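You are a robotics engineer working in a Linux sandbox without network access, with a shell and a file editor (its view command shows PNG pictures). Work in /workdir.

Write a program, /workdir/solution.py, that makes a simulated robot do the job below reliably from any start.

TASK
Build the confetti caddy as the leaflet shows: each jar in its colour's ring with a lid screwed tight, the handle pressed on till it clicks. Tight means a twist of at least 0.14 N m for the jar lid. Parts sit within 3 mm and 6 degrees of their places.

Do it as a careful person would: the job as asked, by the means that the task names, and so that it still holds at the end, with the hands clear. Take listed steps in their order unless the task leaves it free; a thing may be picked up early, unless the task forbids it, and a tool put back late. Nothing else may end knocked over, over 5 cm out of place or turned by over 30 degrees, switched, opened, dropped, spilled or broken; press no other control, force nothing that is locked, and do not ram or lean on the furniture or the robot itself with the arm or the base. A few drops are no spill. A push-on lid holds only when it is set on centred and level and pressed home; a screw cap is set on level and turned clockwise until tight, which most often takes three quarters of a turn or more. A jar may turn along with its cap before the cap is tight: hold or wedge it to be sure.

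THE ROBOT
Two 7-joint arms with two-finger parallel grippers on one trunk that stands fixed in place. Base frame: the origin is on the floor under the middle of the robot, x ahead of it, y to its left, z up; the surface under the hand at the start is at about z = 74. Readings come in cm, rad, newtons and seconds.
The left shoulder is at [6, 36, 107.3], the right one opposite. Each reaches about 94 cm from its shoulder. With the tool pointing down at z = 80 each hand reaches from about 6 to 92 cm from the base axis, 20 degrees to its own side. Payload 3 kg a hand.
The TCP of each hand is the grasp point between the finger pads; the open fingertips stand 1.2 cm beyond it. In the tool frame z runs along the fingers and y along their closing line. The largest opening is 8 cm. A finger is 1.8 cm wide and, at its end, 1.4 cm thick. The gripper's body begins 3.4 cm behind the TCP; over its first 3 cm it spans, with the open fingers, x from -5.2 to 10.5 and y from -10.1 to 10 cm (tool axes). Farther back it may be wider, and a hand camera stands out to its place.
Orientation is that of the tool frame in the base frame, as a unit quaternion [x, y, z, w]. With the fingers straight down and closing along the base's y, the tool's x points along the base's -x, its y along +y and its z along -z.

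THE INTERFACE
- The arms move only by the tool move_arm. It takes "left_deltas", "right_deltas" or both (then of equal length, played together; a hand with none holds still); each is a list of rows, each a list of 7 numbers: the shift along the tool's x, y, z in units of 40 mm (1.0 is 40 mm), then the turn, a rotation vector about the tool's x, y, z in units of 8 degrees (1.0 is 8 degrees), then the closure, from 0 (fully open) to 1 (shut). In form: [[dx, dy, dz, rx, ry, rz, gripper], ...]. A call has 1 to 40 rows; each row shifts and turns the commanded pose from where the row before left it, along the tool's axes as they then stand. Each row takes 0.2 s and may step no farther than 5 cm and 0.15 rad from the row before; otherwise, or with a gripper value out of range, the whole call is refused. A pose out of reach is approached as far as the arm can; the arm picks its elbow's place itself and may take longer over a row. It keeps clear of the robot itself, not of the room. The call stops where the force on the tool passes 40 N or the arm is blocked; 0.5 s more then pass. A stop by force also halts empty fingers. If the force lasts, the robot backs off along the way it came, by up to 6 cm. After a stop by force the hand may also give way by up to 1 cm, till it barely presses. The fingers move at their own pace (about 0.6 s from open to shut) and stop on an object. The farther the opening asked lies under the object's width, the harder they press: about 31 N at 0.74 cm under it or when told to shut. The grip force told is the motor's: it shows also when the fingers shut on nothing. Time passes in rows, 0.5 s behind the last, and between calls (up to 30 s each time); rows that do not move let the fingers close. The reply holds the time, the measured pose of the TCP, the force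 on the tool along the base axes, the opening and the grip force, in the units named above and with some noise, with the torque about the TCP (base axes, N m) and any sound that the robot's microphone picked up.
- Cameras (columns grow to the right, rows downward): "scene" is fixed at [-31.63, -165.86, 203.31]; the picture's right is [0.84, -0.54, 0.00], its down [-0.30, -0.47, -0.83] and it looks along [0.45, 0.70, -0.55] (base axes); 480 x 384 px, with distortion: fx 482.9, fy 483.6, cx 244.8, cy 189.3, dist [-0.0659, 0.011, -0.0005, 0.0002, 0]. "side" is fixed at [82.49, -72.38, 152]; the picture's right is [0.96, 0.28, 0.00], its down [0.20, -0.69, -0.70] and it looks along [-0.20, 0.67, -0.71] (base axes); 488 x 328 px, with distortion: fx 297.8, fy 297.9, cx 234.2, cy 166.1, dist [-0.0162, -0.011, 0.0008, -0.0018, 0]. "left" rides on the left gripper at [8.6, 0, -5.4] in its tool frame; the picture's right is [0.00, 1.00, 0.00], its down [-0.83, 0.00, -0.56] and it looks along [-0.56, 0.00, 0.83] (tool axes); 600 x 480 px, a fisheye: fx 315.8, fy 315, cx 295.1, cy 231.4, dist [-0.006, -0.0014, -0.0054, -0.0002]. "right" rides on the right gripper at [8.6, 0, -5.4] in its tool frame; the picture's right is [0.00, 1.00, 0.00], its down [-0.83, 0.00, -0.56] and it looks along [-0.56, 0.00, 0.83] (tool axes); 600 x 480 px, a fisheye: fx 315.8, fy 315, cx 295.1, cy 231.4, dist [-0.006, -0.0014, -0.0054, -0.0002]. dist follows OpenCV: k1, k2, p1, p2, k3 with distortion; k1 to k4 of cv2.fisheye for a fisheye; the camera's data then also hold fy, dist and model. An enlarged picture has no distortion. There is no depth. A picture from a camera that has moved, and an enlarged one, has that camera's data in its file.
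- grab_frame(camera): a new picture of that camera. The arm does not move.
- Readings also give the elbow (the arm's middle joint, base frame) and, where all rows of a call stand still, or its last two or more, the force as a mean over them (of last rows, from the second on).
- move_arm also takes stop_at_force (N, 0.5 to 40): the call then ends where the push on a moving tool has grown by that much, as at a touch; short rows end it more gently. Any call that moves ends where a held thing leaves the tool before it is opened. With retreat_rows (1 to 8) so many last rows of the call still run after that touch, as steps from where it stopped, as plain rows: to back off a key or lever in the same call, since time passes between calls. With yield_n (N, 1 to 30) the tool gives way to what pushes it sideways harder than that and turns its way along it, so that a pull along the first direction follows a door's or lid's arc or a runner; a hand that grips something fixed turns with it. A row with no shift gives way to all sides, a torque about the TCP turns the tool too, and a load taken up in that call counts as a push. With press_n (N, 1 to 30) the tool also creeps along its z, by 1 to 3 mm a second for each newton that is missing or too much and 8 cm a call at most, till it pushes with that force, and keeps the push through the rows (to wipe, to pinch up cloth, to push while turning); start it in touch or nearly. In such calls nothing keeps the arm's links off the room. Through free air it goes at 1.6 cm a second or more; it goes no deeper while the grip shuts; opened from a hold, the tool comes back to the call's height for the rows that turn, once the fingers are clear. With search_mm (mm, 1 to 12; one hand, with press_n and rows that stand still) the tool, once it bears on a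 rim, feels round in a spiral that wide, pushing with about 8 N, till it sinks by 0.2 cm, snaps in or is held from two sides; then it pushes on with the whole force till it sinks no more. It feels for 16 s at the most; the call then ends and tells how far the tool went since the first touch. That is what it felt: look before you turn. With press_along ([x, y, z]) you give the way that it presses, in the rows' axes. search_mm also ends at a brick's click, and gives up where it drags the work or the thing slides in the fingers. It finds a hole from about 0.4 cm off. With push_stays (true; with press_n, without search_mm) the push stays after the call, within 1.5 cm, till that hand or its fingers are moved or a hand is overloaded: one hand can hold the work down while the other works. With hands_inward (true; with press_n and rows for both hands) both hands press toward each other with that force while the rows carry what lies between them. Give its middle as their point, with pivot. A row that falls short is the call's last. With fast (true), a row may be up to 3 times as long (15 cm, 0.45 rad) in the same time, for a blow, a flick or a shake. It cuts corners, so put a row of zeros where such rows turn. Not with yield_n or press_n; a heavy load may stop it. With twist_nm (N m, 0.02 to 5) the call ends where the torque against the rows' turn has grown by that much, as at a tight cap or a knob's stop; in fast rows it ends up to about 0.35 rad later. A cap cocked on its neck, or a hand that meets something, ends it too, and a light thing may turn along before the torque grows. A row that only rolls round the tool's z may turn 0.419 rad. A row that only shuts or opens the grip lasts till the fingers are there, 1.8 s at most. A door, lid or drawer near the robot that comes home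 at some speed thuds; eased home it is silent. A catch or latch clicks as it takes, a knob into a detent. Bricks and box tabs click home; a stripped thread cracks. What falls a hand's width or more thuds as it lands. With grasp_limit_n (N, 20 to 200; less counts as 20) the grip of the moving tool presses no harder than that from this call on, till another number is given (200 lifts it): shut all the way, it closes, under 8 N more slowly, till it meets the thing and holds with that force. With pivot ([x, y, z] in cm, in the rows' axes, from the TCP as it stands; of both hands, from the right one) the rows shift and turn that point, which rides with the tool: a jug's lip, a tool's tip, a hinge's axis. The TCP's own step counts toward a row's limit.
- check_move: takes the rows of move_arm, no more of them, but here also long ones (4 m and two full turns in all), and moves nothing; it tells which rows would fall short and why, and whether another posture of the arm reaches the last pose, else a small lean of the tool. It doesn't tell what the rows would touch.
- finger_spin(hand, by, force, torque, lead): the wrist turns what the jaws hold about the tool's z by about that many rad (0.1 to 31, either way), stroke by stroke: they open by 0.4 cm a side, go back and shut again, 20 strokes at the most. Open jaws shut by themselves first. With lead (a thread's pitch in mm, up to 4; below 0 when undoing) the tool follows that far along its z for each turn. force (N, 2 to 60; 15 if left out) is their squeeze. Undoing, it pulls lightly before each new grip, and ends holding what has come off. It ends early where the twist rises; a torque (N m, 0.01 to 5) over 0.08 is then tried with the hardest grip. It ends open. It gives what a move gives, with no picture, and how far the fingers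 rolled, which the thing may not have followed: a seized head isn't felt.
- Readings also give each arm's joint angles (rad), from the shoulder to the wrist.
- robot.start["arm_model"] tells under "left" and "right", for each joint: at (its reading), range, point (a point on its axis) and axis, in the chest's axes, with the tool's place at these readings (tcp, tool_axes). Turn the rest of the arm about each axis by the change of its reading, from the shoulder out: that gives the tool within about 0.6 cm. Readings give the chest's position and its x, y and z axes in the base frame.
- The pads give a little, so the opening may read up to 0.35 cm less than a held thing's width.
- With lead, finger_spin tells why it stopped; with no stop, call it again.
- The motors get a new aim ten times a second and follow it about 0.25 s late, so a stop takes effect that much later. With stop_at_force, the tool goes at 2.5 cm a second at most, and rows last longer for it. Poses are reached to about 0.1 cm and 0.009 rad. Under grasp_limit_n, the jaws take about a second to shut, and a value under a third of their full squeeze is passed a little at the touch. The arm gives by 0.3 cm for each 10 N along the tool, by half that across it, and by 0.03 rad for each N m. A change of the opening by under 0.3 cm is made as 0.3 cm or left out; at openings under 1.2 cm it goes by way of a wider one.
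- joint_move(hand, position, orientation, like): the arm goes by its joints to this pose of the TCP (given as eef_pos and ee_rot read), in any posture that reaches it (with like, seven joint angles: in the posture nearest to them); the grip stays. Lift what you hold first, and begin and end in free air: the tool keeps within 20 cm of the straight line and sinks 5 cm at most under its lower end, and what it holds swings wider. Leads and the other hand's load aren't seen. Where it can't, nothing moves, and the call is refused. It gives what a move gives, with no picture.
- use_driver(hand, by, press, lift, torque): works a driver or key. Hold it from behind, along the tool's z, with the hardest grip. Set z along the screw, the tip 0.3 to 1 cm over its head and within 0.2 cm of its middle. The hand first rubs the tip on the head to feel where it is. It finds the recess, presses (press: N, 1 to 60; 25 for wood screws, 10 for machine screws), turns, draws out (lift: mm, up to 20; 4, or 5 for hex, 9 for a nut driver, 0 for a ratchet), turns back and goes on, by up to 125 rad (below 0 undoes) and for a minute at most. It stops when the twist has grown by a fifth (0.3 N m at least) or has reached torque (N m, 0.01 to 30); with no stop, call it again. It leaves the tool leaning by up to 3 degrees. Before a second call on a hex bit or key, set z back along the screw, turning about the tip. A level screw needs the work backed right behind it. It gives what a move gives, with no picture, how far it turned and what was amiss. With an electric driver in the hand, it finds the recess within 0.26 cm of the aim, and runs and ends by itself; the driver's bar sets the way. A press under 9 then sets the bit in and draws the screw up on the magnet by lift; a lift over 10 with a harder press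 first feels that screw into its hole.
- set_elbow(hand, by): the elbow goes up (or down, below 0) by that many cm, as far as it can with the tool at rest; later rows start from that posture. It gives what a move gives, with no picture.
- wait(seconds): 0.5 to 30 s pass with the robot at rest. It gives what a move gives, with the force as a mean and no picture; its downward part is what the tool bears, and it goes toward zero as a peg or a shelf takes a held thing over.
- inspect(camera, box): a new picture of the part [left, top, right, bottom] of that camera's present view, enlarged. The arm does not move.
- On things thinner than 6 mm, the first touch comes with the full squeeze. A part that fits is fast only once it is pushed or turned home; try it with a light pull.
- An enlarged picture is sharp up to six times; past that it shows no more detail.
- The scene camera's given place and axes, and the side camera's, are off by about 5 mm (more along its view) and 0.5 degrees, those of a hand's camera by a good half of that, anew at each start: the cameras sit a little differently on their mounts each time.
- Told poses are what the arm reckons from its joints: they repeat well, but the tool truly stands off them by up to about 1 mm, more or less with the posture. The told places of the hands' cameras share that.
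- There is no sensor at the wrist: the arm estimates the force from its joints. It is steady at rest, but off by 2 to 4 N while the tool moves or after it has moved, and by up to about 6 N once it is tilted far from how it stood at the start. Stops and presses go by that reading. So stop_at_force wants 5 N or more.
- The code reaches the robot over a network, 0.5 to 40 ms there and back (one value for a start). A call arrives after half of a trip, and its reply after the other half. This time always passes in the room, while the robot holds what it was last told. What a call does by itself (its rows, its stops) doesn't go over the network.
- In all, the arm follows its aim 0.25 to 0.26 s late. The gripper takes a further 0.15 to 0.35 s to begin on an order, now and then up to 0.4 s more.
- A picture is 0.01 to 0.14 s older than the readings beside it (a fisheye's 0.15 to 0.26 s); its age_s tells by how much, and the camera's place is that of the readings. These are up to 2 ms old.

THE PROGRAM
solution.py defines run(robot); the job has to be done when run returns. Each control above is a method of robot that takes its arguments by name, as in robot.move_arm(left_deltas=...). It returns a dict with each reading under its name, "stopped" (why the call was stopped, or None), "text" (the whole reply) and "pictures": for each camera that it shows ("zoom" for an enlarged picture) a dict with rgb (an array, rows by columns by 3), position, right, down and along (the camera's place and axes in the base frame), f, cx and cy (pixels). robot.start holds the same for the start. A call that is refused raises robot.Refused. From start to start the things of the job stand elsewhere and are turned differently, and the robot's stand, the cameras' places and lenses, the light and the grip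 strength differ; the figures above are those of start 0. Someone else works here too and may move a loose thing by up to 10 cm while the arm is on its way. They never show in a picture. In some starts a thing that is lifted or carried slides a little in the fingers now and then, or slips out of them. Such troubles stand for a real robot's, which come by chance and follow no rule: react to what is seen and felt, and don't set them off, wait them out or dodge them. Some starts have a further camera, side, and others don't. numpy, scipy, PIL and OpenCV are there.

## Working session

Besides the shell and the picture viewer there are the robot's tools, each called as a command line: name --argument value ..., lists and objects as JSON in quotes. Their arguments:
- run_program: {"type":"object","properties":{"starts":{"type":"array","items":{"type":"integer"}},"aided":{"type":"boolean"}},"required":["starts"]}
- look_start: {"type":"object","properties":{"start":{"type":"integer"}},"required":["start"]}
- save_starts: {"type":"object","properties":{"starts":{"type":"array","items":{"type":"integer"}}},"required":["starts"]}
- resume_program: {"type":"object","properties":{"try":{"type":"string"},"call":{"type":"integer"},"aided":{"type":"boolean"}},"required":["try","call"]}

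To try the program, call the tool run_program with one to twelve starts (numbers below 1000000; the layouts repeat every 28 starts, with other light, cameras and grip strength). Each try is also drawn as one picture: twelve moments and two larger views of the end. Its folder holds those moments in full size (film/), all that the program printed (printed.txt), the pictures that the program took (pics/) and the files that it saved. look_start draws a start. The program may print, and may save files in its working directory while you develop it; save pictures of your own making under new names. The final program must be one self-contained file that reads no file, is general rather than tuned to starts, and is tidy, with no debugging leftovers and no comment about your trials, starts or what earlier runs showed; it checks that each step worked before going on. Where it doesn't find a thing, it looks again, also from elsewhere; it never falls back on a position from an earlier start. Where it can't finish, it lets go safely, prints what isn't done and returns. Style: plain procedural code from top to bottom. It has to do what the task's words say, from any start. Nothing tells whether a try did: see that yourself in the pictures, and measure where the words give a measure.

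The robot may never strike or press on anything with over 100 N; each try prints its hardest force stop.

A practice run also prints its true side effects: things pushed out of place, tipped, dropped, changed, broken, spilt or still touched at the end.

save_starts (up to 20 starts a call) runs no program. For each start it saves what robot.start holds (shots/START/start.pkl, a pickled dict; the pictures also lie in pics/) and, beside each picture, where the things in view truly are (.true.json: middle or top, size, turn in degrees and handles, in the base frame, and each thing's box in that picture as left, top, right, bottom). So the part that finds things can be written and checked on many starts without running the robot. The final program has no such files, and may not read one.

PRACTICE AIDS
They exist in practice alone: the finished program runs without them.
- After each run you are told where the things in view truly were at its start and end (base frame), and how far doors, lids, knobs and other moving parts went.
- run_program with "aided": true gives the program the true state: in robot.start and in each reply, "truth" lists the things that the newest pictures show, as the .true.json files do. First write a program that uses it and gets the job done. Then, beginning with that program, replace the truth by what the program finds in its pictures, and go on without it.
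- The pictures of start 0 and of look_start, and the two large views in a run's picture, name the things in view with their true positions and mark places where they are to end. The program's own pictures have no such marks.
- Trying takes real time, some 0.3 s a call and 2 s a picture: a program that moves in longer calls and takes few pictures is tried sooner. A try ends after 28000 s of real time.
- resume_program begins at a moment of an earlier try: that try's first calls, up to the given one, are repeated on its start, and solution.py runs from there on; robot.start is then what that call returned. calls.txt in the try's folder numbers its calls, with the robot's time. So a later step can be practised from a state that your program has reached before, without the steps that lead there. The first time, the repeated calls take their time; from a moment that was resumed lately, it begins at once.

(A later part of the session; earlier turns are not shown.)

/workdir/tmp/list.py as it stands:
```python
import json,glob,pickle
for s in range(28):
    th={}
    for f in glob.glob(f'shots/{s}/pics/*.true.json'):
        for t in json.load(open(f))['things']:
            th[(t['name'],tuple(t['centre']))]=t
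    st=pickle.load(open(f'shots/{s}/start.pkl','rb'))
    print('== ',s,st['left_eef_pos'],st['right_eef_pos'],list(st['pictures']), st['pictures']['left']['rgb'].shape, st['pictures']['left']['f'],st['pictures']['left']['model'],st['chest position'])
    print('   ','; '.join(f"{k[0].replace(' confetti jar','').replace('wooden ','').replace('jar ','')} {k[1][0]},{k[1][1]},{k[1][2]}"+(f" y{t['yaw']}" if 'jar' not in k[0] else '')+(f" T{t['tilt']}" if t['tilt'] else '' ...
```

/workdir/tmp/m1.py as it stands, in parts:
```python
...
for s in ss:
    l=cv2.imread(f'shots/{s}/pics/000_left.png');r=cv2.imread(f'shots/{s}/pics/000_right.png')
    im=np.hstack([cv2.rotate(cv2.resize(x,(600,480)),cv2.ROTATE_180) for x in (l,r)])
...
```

View /workdir/tmp/a.png

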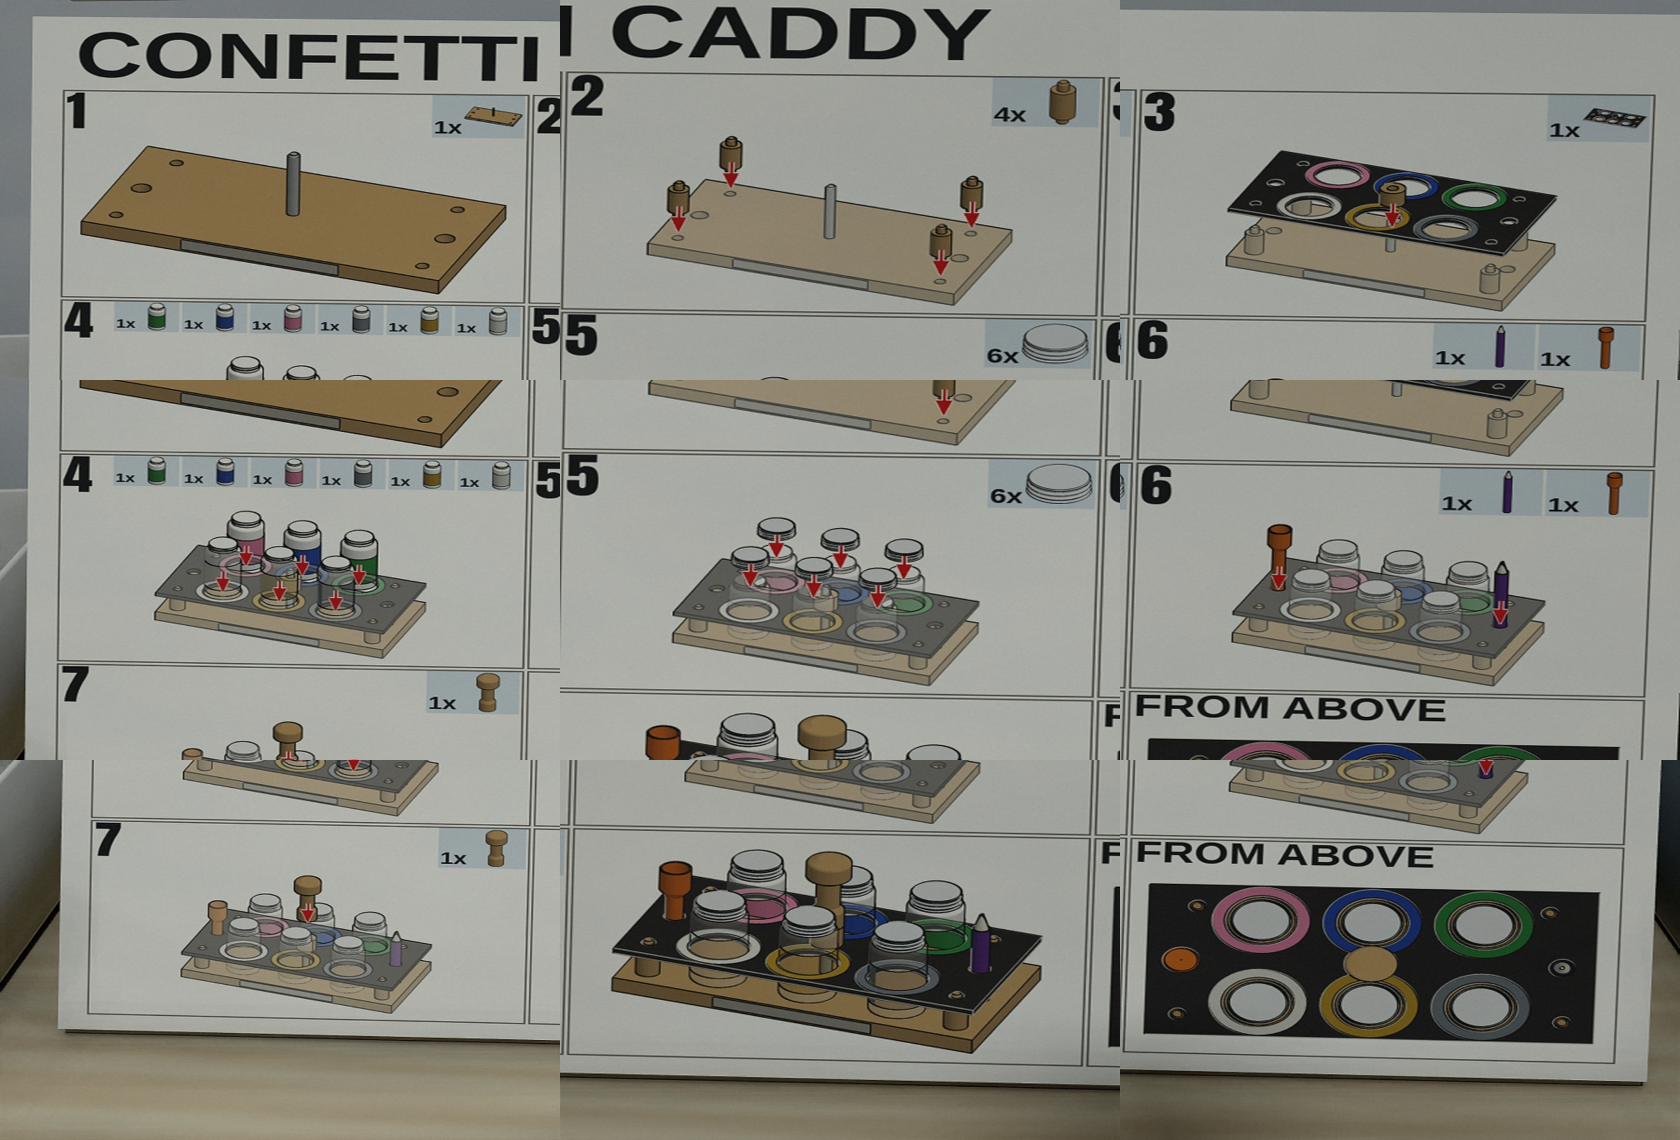

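```bash
cd /workdir; cat > tmp/geo.py <<'E'
import numpy as np, cv2, json, pickle
def loadpic(path):
    c=json.load(open(path[:-4]+'.json'))
    for k in ('position','right','down','along'): c[k]=np.array(c[k],float)
    c['rgb']=cv2.imread(path)[:,:,::-1].copy()
    return c
def project(c,P):
    P=np.asarray(P,float)-c['position']
    x,y,z=P@c['right'],P@c['down'],P@c['along']
    m=c.get('model'); fy=c.get('fy',c['f'])
    if m=='fisheye':
        r=np.hypot(x,y)+1e-12; t=np.arctan2(r,z); k=c['dist']
        td=t*(1+k[0]*t**2+k[1]*t**4+k[2]*t**6+k[3]*t**8)
        a,b=x/r*td,y/r*td
    else:
        a,b=x/z,y/z
        if m=='radial':
            k1,k2,p1,p2,k3=c['dist']; r2=a*a+b*b; s=1+k1*r2+k2*r2**2+k3*r2**3
            a,b=a*s+2*p1*a*b+p2*(r2+2*a*a), b*s+p1*(r2+2*b*b)+2*p2*a*b
    return np.stack([c['f']*a+c['cx'],fy*b+c['cy']],-1)
def ray(c,uv):
    uv=np.asarray(uv,float)
    a=(uv[...,0]-c['cx'])/c['f']; b=(uv[...,1]-c['cy'])/c.get('fy',c['f'])
    if c.get('model')=='fisheye':
        td=np.hypot(a,b)+1e-12; t=td.copy(); k=c['dist']
        for _ in range(8): t=td/(1+k[0]*t**2+k[1]*t**4+k[2]*t**6+k[3]*t**8)
        x,y,z=a/td*np.sin(t),b/td*np.sin(t),np.cos(t)
    else: x,y,z=a,b,np.ones_like(a)
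    d=x[...,None]*c['right']+y[...,None]*c['down']+z[...,None]*c['along']
    return d/np.linalg.norm(d,axis=-1,keepdims=True)
def onplane(c,uv,z):
    d=ray(c,uv); return c['position']+d*((z-c['position'][2])/d[...,2])[...,None]
def ortho(c,x0,x1,y0,y1,z,ppc):
    xs=x1-(np.arange(int((x1-x0)*ppc))+.5)/ppc; ys=y1-(np.arange(int((y1-y0)*ppc))+.5)/ppc
    X,Y=np.meshgrid(xs,ys,indexing='ij')
    uv=project(c,np.stack([X,Y,np.full_like(X,z)],-1)).astype(np.float32)
    return cv2.remap(c['rgb'],uv[...,0],uv[...,1],cv2.INTER_CUBIC)
def save(p,rgb): cv2.imwrite(p,np.ascontiguousarray(rgb[:,:,::-1]))
E
cat > tmp/m2.py <<'E'
import sys; sys.path.insert(0,'tmp')
from geo import *
ims=[]
for s in range(int(sys.argv[2]),int(sys.argv[3])):
    L=loadpic(f'shots/{s}/pics/000_left.png');R=loadpic(f'shots/{s}/pics/000_right.png')
    th=json.load(open(f'shots/{s}/pics/000_left.true.json'))['things']
    p=[t for t in th if t['name']=='well plate'][0]['centre']
    x,y=p[0]-79.4,p[1]-30
    im=np.hstack([ortho(L,x+46,x+102,y-1,y+52,74.8,7),ortho(R,x+46,x+102,y-52,y-1,74.8,7)]).copy()
    cv2.putText(im,str(s),(10,30),0,1,(255,255,0),2)
    ims.append(cv2.resize(im,(728,392)))
while len(ims)%2: ims.append(ims[0]*0)
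save(sys.argv[1],np.vstack([np.hstack(ims[i:i+2]) for i in range(0,len(ims),2)]))
E
python3 tmp/m2.py tmp/a.png 3 11; python3 tmp/m2.py tmp/b.png 11 19;  python3 tmp/m2.py tmp/c.png 19 28
```

```text
(no output)
```

View /workdir/tmp/a.png

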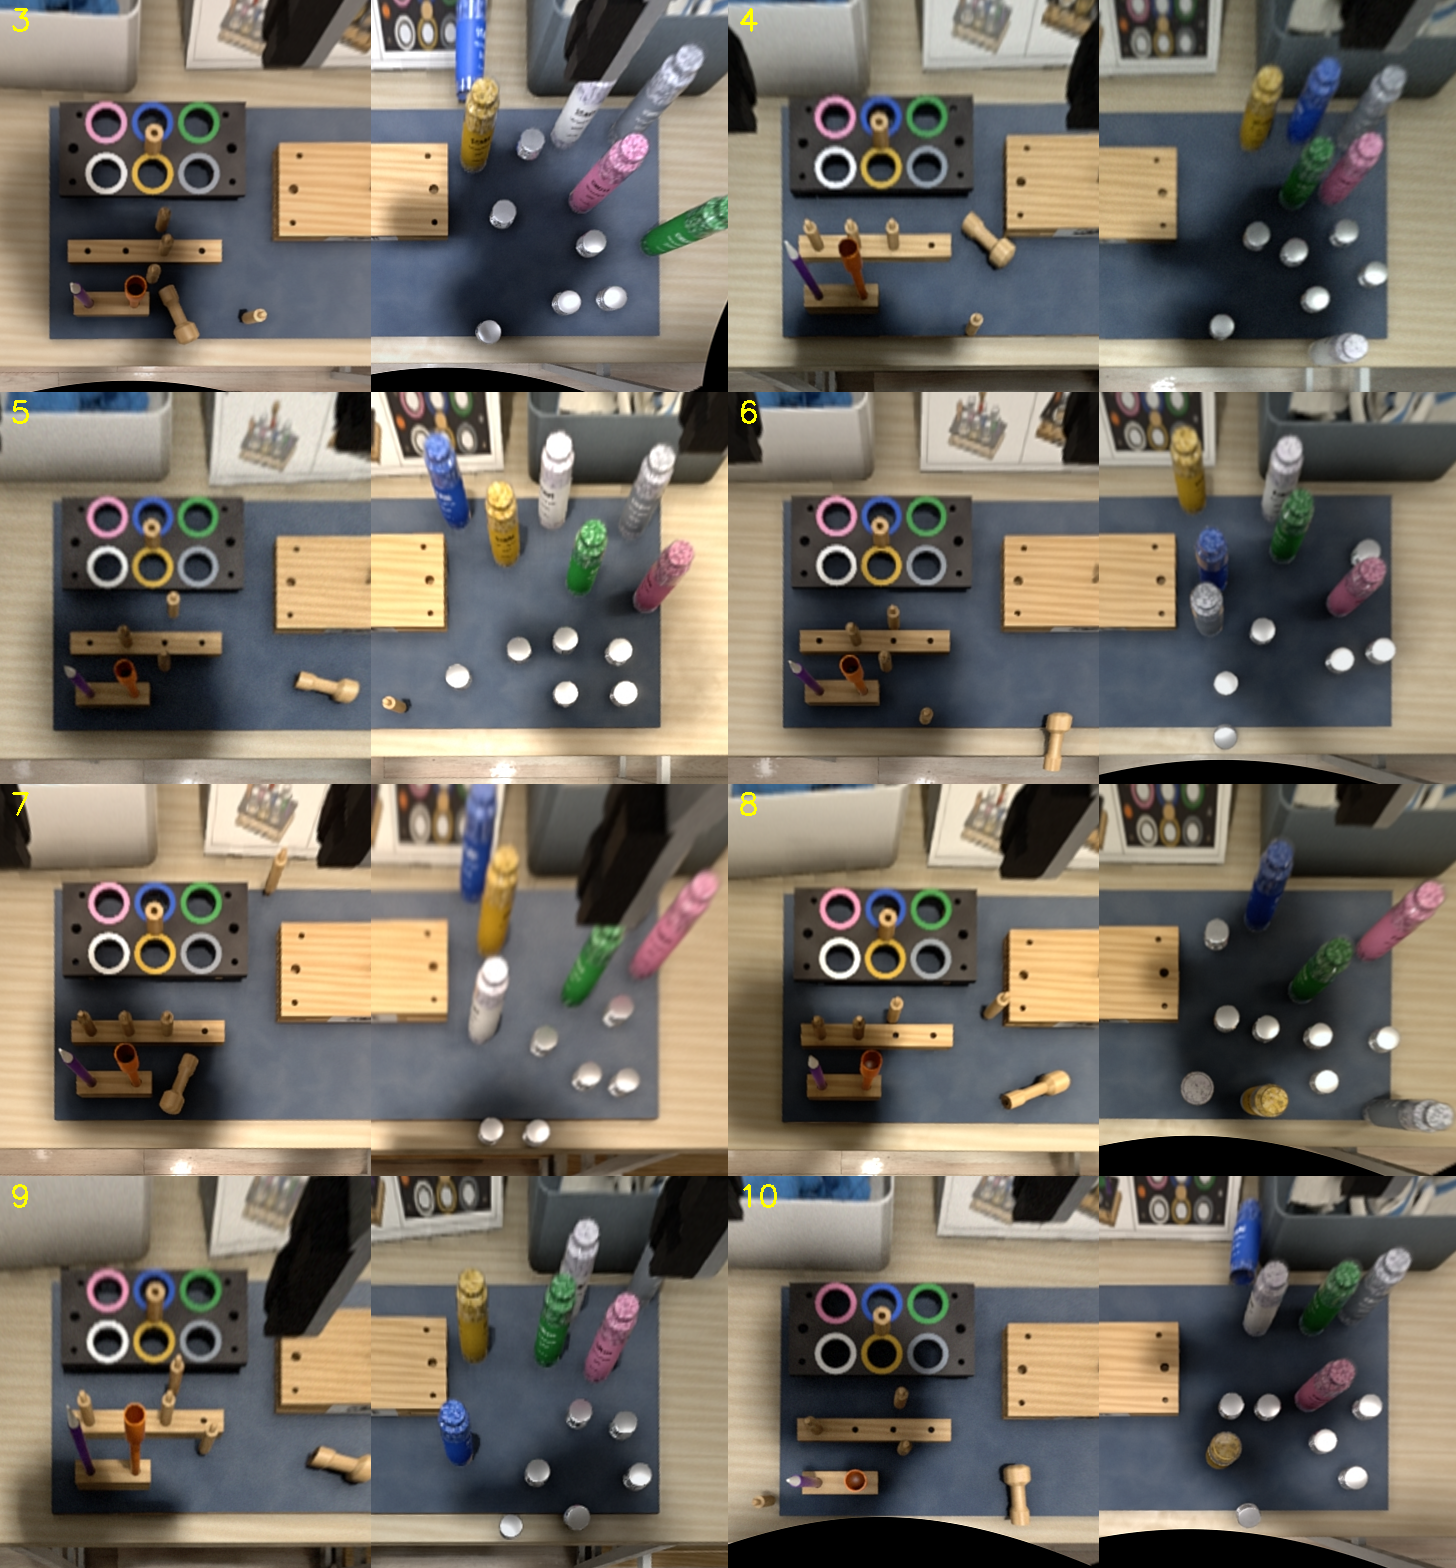

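View /workdir/tmp/b.png

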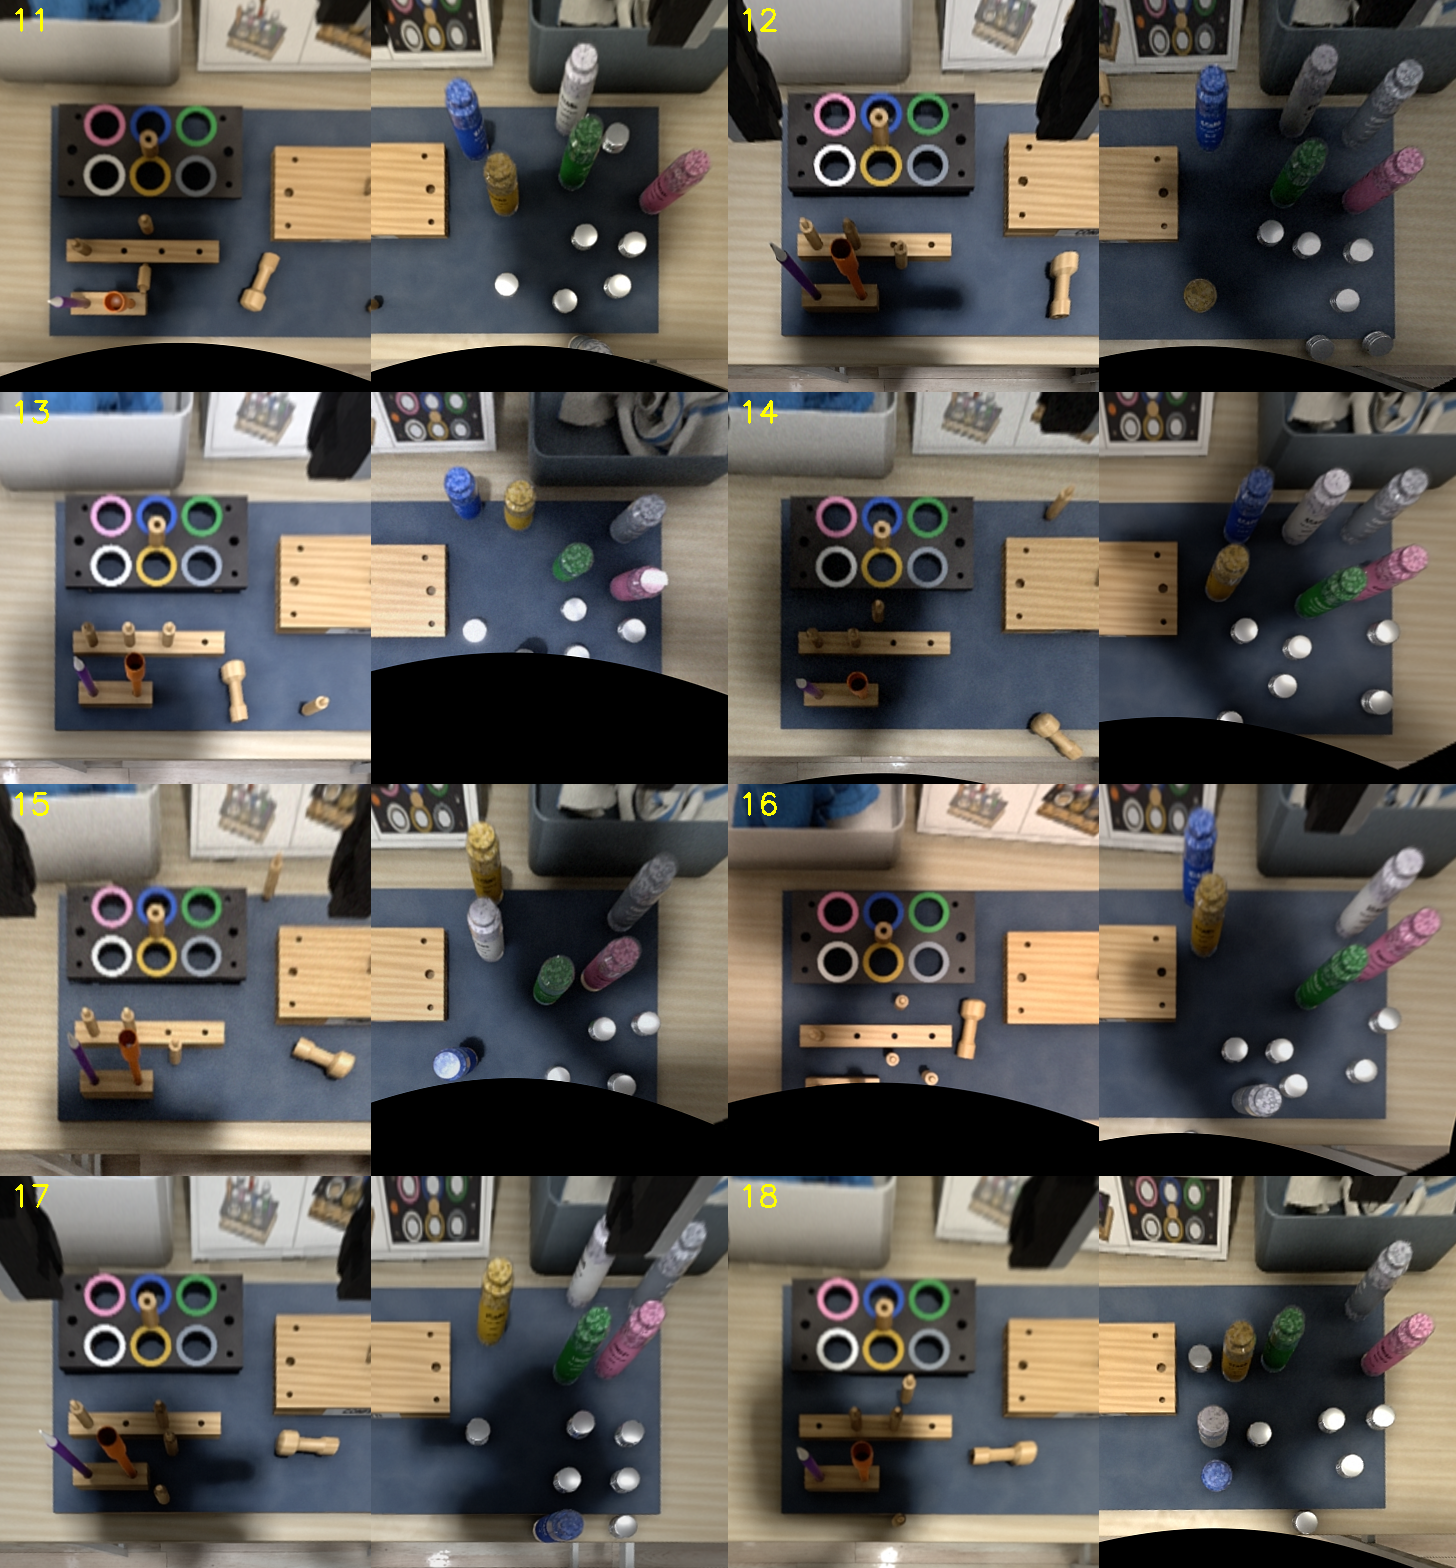

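View /workdir/tmp/c.png

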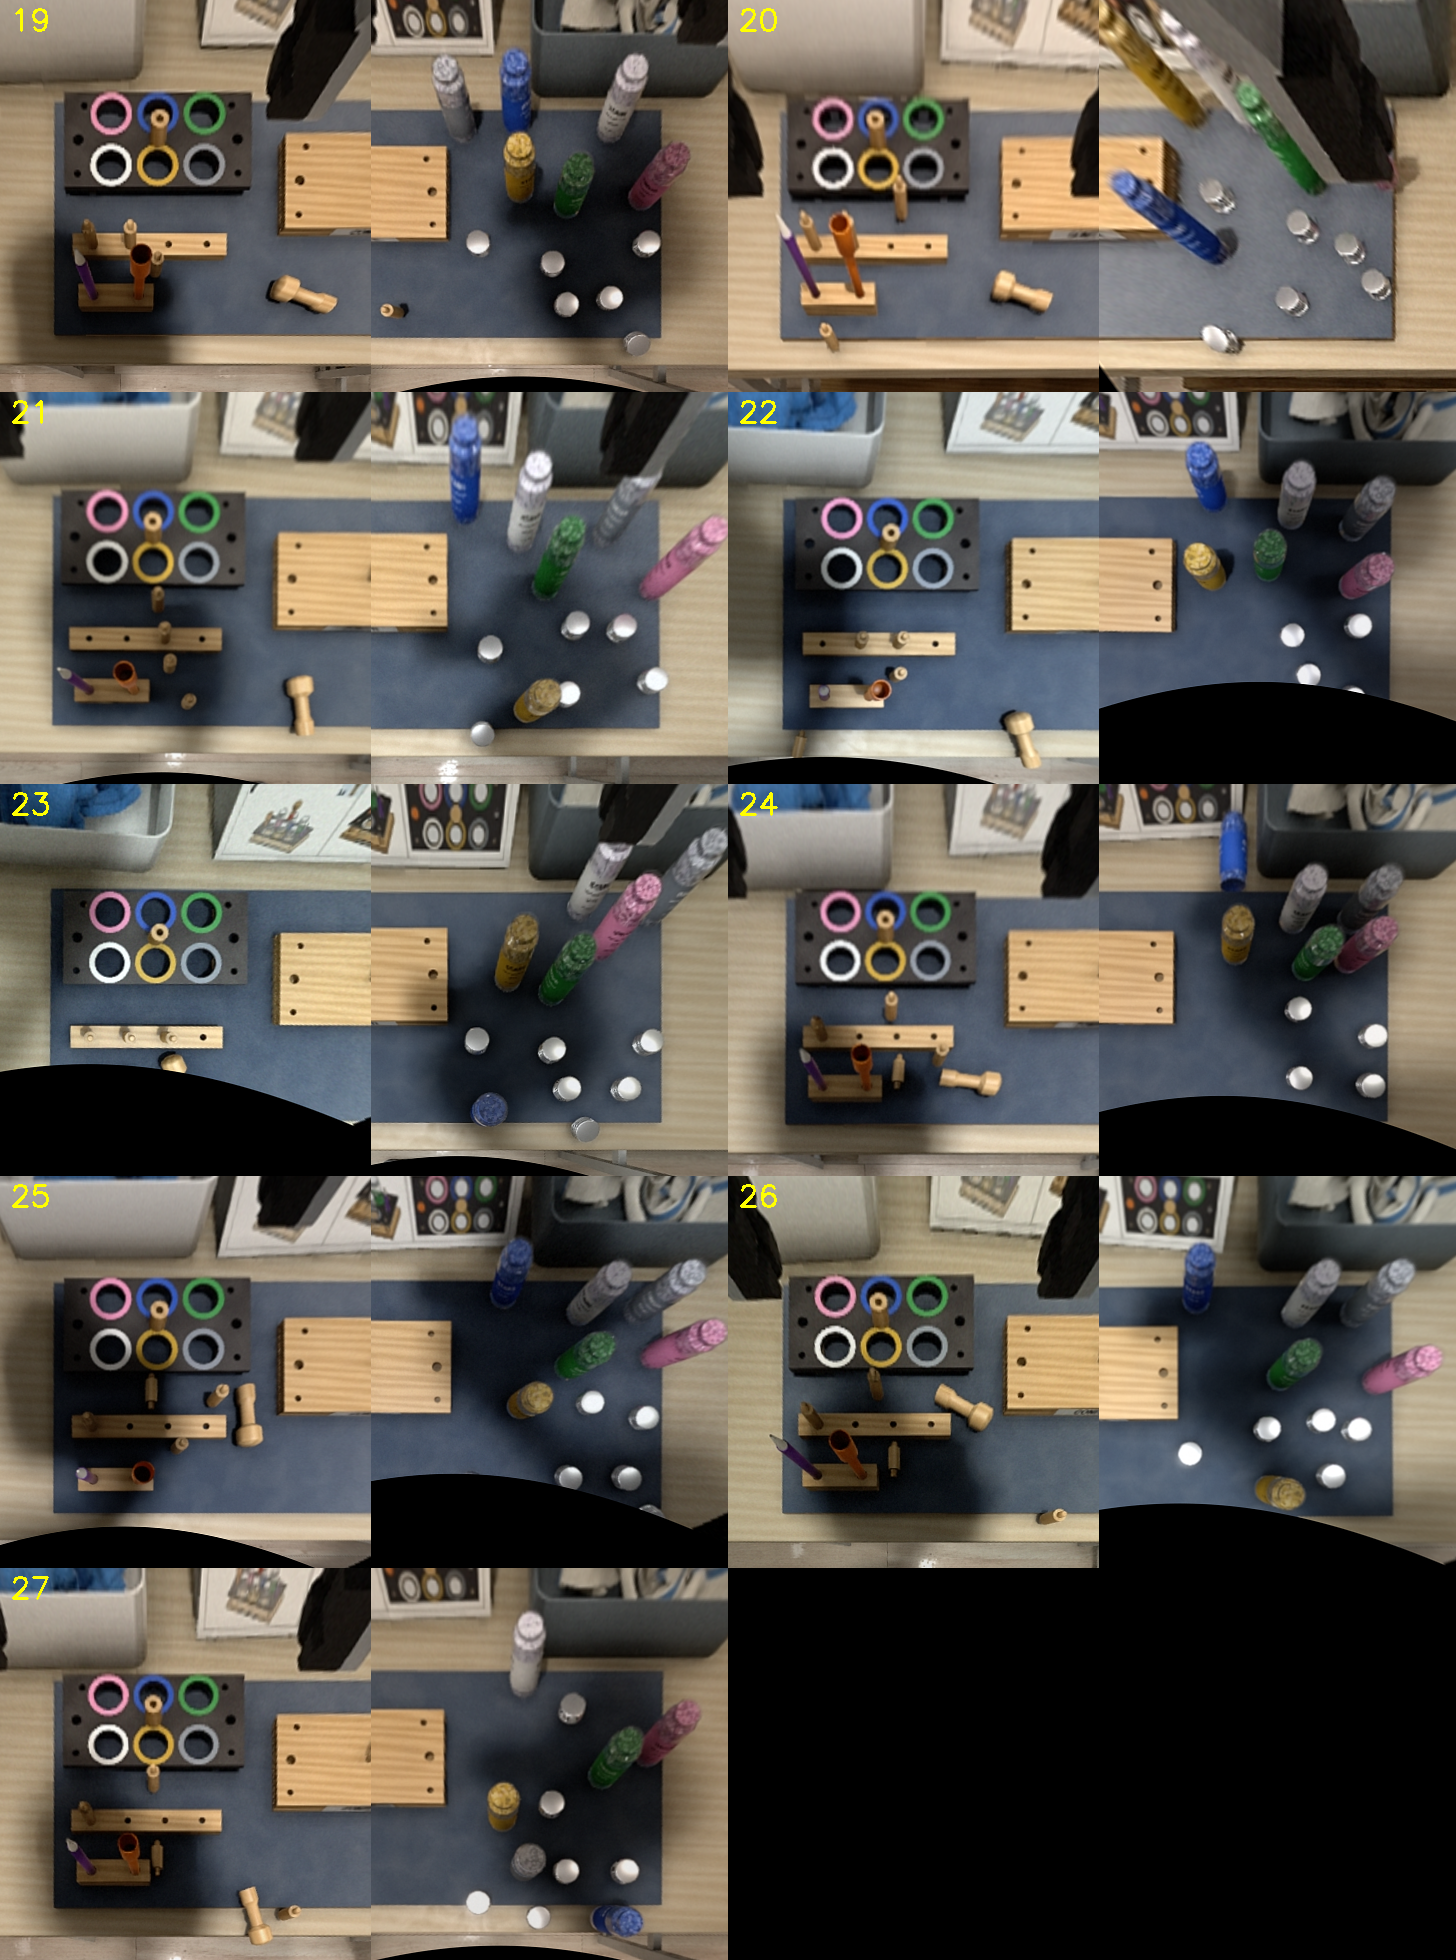

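```bash
cd /workdir
cat > solution.py <<'E'
import numpy as np, json
from scipy.spatial.transform import Rotation as Rot
CAMP=np.array([8.6,0,-5.4]); a=np.radians(34.2)
CAMR=np.array([[0,1,0],[-np.cos(a),0,-np.sin(a)],[-np.sin(a),0,np.cos(a)]]).T
def lookpose(eye,at,down):
    z=np.array(at,float)-eye; z/=np.linalg.norm(z)
    y=np.array(down,float); y-=z*(y@z); y/=np.linalg.norm(y)
    C=np.stack([np.cross(y,z),y,z],1); R=C@CAMR.T
    return (np.array(eye)-R@CAMP).tolist(),Rot.from_matrix(R).as_quat().tolist()
def jm(robot,h,p,q):
    try:
        r=robot.joint_move(hand=h,position=p,orientation=q); print(h,r[h+'_eef_pos'],r[h+'_ee_rot'],r[h+'_joint angles'],r['stopped'])
    except robot.Refused as e: print('refused',h,p,e)
def run(robot):
    jm(robot,'right',[55,-12,108],[0,1,0,0])
    p,q=lookpose([55,30,107],[55,-12,107],[0,0,1]); jm(robot,'left',p,q)
    robot.grab_frame(camera='left')
    robot.inspect(camera='left',box=[200,180,400,380])
    jm(robot,'right',[55,-12,108],(Rot.from_euler('z',90,degrees=True)*Rot.from_quat([0,1,0,0])).as_quat().tolist())
    robot.inspect(camera='left',box=[200,180,400,380])
    robot.inspect(camera='left',box=[250,200,350,300])
    r=robot.move_arm(right_deltas=[[0,0,0,0,0,0,1]]); print(r['text'], list(r['pictures']))
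    robot.inspect(camera='left',box=[250,200,350,300])
    robot.inspect(camera='right',box=[220,280,380,440])
    jm(robot,'right',[55,-12,108],[0,1,0,0])
    robot.inspect(camera='left',box=[250,200,350,300])
    r=robot.move_arm(right_deltas=[[0,0,0,0,0,0,0.5]]); print(r['right_gripper_width'])
    robot.inspect(camera='right',box=[200,260,400,460])
E
```

```text
(no output)
```

run_program --starts '[0]'

```text
start 0: the program ran to its end; ended at 13 s after 14 calls; force stops 0; side effects: none; picture: runs/005_start0/film.png
truly, at the start (base frame, cm): wooden pillar middle [65.9, 38.8, 77.5], turned -90.0 degrees; wooden pillar middle [65.9, 33.6, 77.5], turned -90.0 degrees; wooden pillar middle [70.0, 27.2, 77.2], turned -11.0 degrees; wooden pillar middle [55.7, 28.5, 77.2], turned -165.0 degrees; well plate middle [79.4, 30.0, 77.4], turned -90.0 degrees; white confetti jar middle [85.3, -27.4, 79.2], turned 1.0 degrees; gold confetti jar middle [64.4, -23.0, 79.2], turned 134.0 degrees; silver confetti jar middle [81.9, -34.4, 79.2], turned 155.0 degrees; pink confetti jar middle [74.0, -40.2, 79.2], turned 82.0 degrees; blue confetti jar middle [73.7, -22.8, 79.2], turned -34.0 degrees; green confetti jar middle [74.0, -31.9, 79.2], turned -22.0 degrees; confetti scoop middle [58.6, 32.5, 80.0], turned -90.0 degrees; picker pen middle [58.6, 38.5, 80.4], turned -90.0 degrees; jar lid middle [52.0, -22.9, 74.7], turned -107.0 degrees; jar lid middle [60.4, -29.8, 75.5], turned -172.0 degrees; jar lid middle [58.6, -36.9, 75.5], turned 90.0 degrees
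truly, at the end (base frame, cm): wooden pillar middle [65.9, 38.8, 77.5], turned -90.0 degrees; wooden pillar middle [65.9, 33.6, 77.5], turned -90.0 degrees; wooden pillar middle [70.0, 27.2, 77.2], turned -11.0 degrees; wooden pillar middle [55.7, 28.5, 77.2], turned -165.0 degrees; well plate middle [79.4, 30.0, 77.4], turned -90.0 degrees; white confetti jar middle [85.3, -27.4, 79.2], turned 1.0 degrees; gold confetti jar middle [64.4, -23.0, 79.2], turned 134.0 degrees; silver confetti jar middle [81.9, -34.4, 79.2], turned 155.0 degrees; pink confetti jar middle [74.0, -40.2, 79.2], turned 82.0 degrees; blue confetti jar middle [73.7, -22.8, 79.2], turned -34.0 degrees; green confetti jar middle [74.0, -31.9, 79.2], turned -22.0 degrees; confetti scoop middle [58.6, 32.5, 80.0], turned -90.0 degrees; picker pen middle [58.6, 38.5, 80.4], turned -90.0 degrees; jar lid middle [52.0, -22.9, 74.7], turned -107.0 degrees; jar lid middle [60.4, -29.8, 75.5], turned -172.0 degrees; jar lid middle [58.6, -36.9, 75.5], turned 90.0 degrees
right [54.96, -11.96, 107.97] [0.0, 1.0, -0.001, 0.002] [0.262, -0.014, 0.195, 2.063, -0.002, 1.091, 0.457] None
left [55.02, 20.71, 111.11] [0.624, 0.626, -0.332, 0.329] [0.202, -0.124, -0.183, 2.257, 1.033, 1.241, -2.033] None
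right [55.03, -11.99, 108.02] [0.708, -0.706, 0.0, 0.002] [0.265, -0.01, 0.188, 2.056, 0.002, 1.098, -1.121] None
time: 9.0
left_eef_pos: [55.02, 20.71, 111.1]
left_ee_rot: [0.625, 0.624, -0.331, 0.332]
left_ft_force: [0.3, 3.4, -2.6]
left_mean force: [0.29, 3.44, -2.53]
left_wrist_torque: [-0.39, 0.26, -0.24]
left_gripper_width: 8.0
left_grasp_force: 0.0
left_joint angles: [0.202, -0.126, -0.185, 2.26, 1.04, 1.239, -2.044]
left_elbow: [10.3, 36.7, 139.7]
right_eef_pos: [55.03, -11.99, 108.02]
right_ee_rot: [0.708, -0.706, 0.0, 0.001]
right_ft_force: [-0.7, -1.3, 1.1]
right_mean force: [-0.51, -1.29, 0.96]
right_wrist_torque: [0.09, -0.15, 0.01]
right_gripper_width: 0.0
right_grasp_force: 24.5
right_joint angles: [0.265, -0.01, 0.188, 2.056, 0.002, 1.098, -1.119]
right_elbow: [13.09, -32.51, 139.0]
right joints allow a turn about the tool's z of: [3.142, -2.443]
chest position: [0.0, -0.0, 107.3]
chest axes: [[1.0, 0.0, 0.0], [0.0, 1.0, 0.0], [0.0, 0.0, 1.0]] []
right [55.02, -12.0, 108.01] [0.002, 1.0, 0.0, 0.0] [0.257, -0.012, 0.199, 2.061, 0.003, 1.093, 0.457] None
4.02
```

```bash
cd /workdir; cat > tmp/mont.py <<'E'
import cv2,glob,sys,numpy as np,os
# usage: mont.py out cols size files...
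out,cols,size=sys.argv[1],int(sys.argv[2]),int(sys.argv[3])
ims=[]
for f in sys.argv[4:]:
    im=cv2.imread(f)
    if 'pics/' in f and ('left' in f or 'right' in f or 'zoom' in f): im=cv2.rotate(im,cv2.ROTATE_180)
    s=size/max(im.shape[:2]); im=cv2.resize(im,None,fx=s,fy=s,interpolation=cv2.INTER_AREA if s<1 else cv2.INTER_CUBIC)
    c=np.zeros((size,size,3),np.uint8); c[:im.shape[0],:im.shape[1]]=im[:size,:size]
    cv2.putText(c,os.path.basename(f)[:-4],(5,18),0,0.6,(0,255,255),2); ims.append(c)
while len(ims)%cols: ims.append(ims[0]*0)
cv2.imwrite(out,np.vstack([np.hstack(ims[i:i+cols]) for i in range(0,len(ims),cols)]))
E
python3 tmp/mont.py tmp/a.png 3 600 $(ls runs/005_start0/pics/*.png | grep -v 000_)
```

```text
(no output)
```

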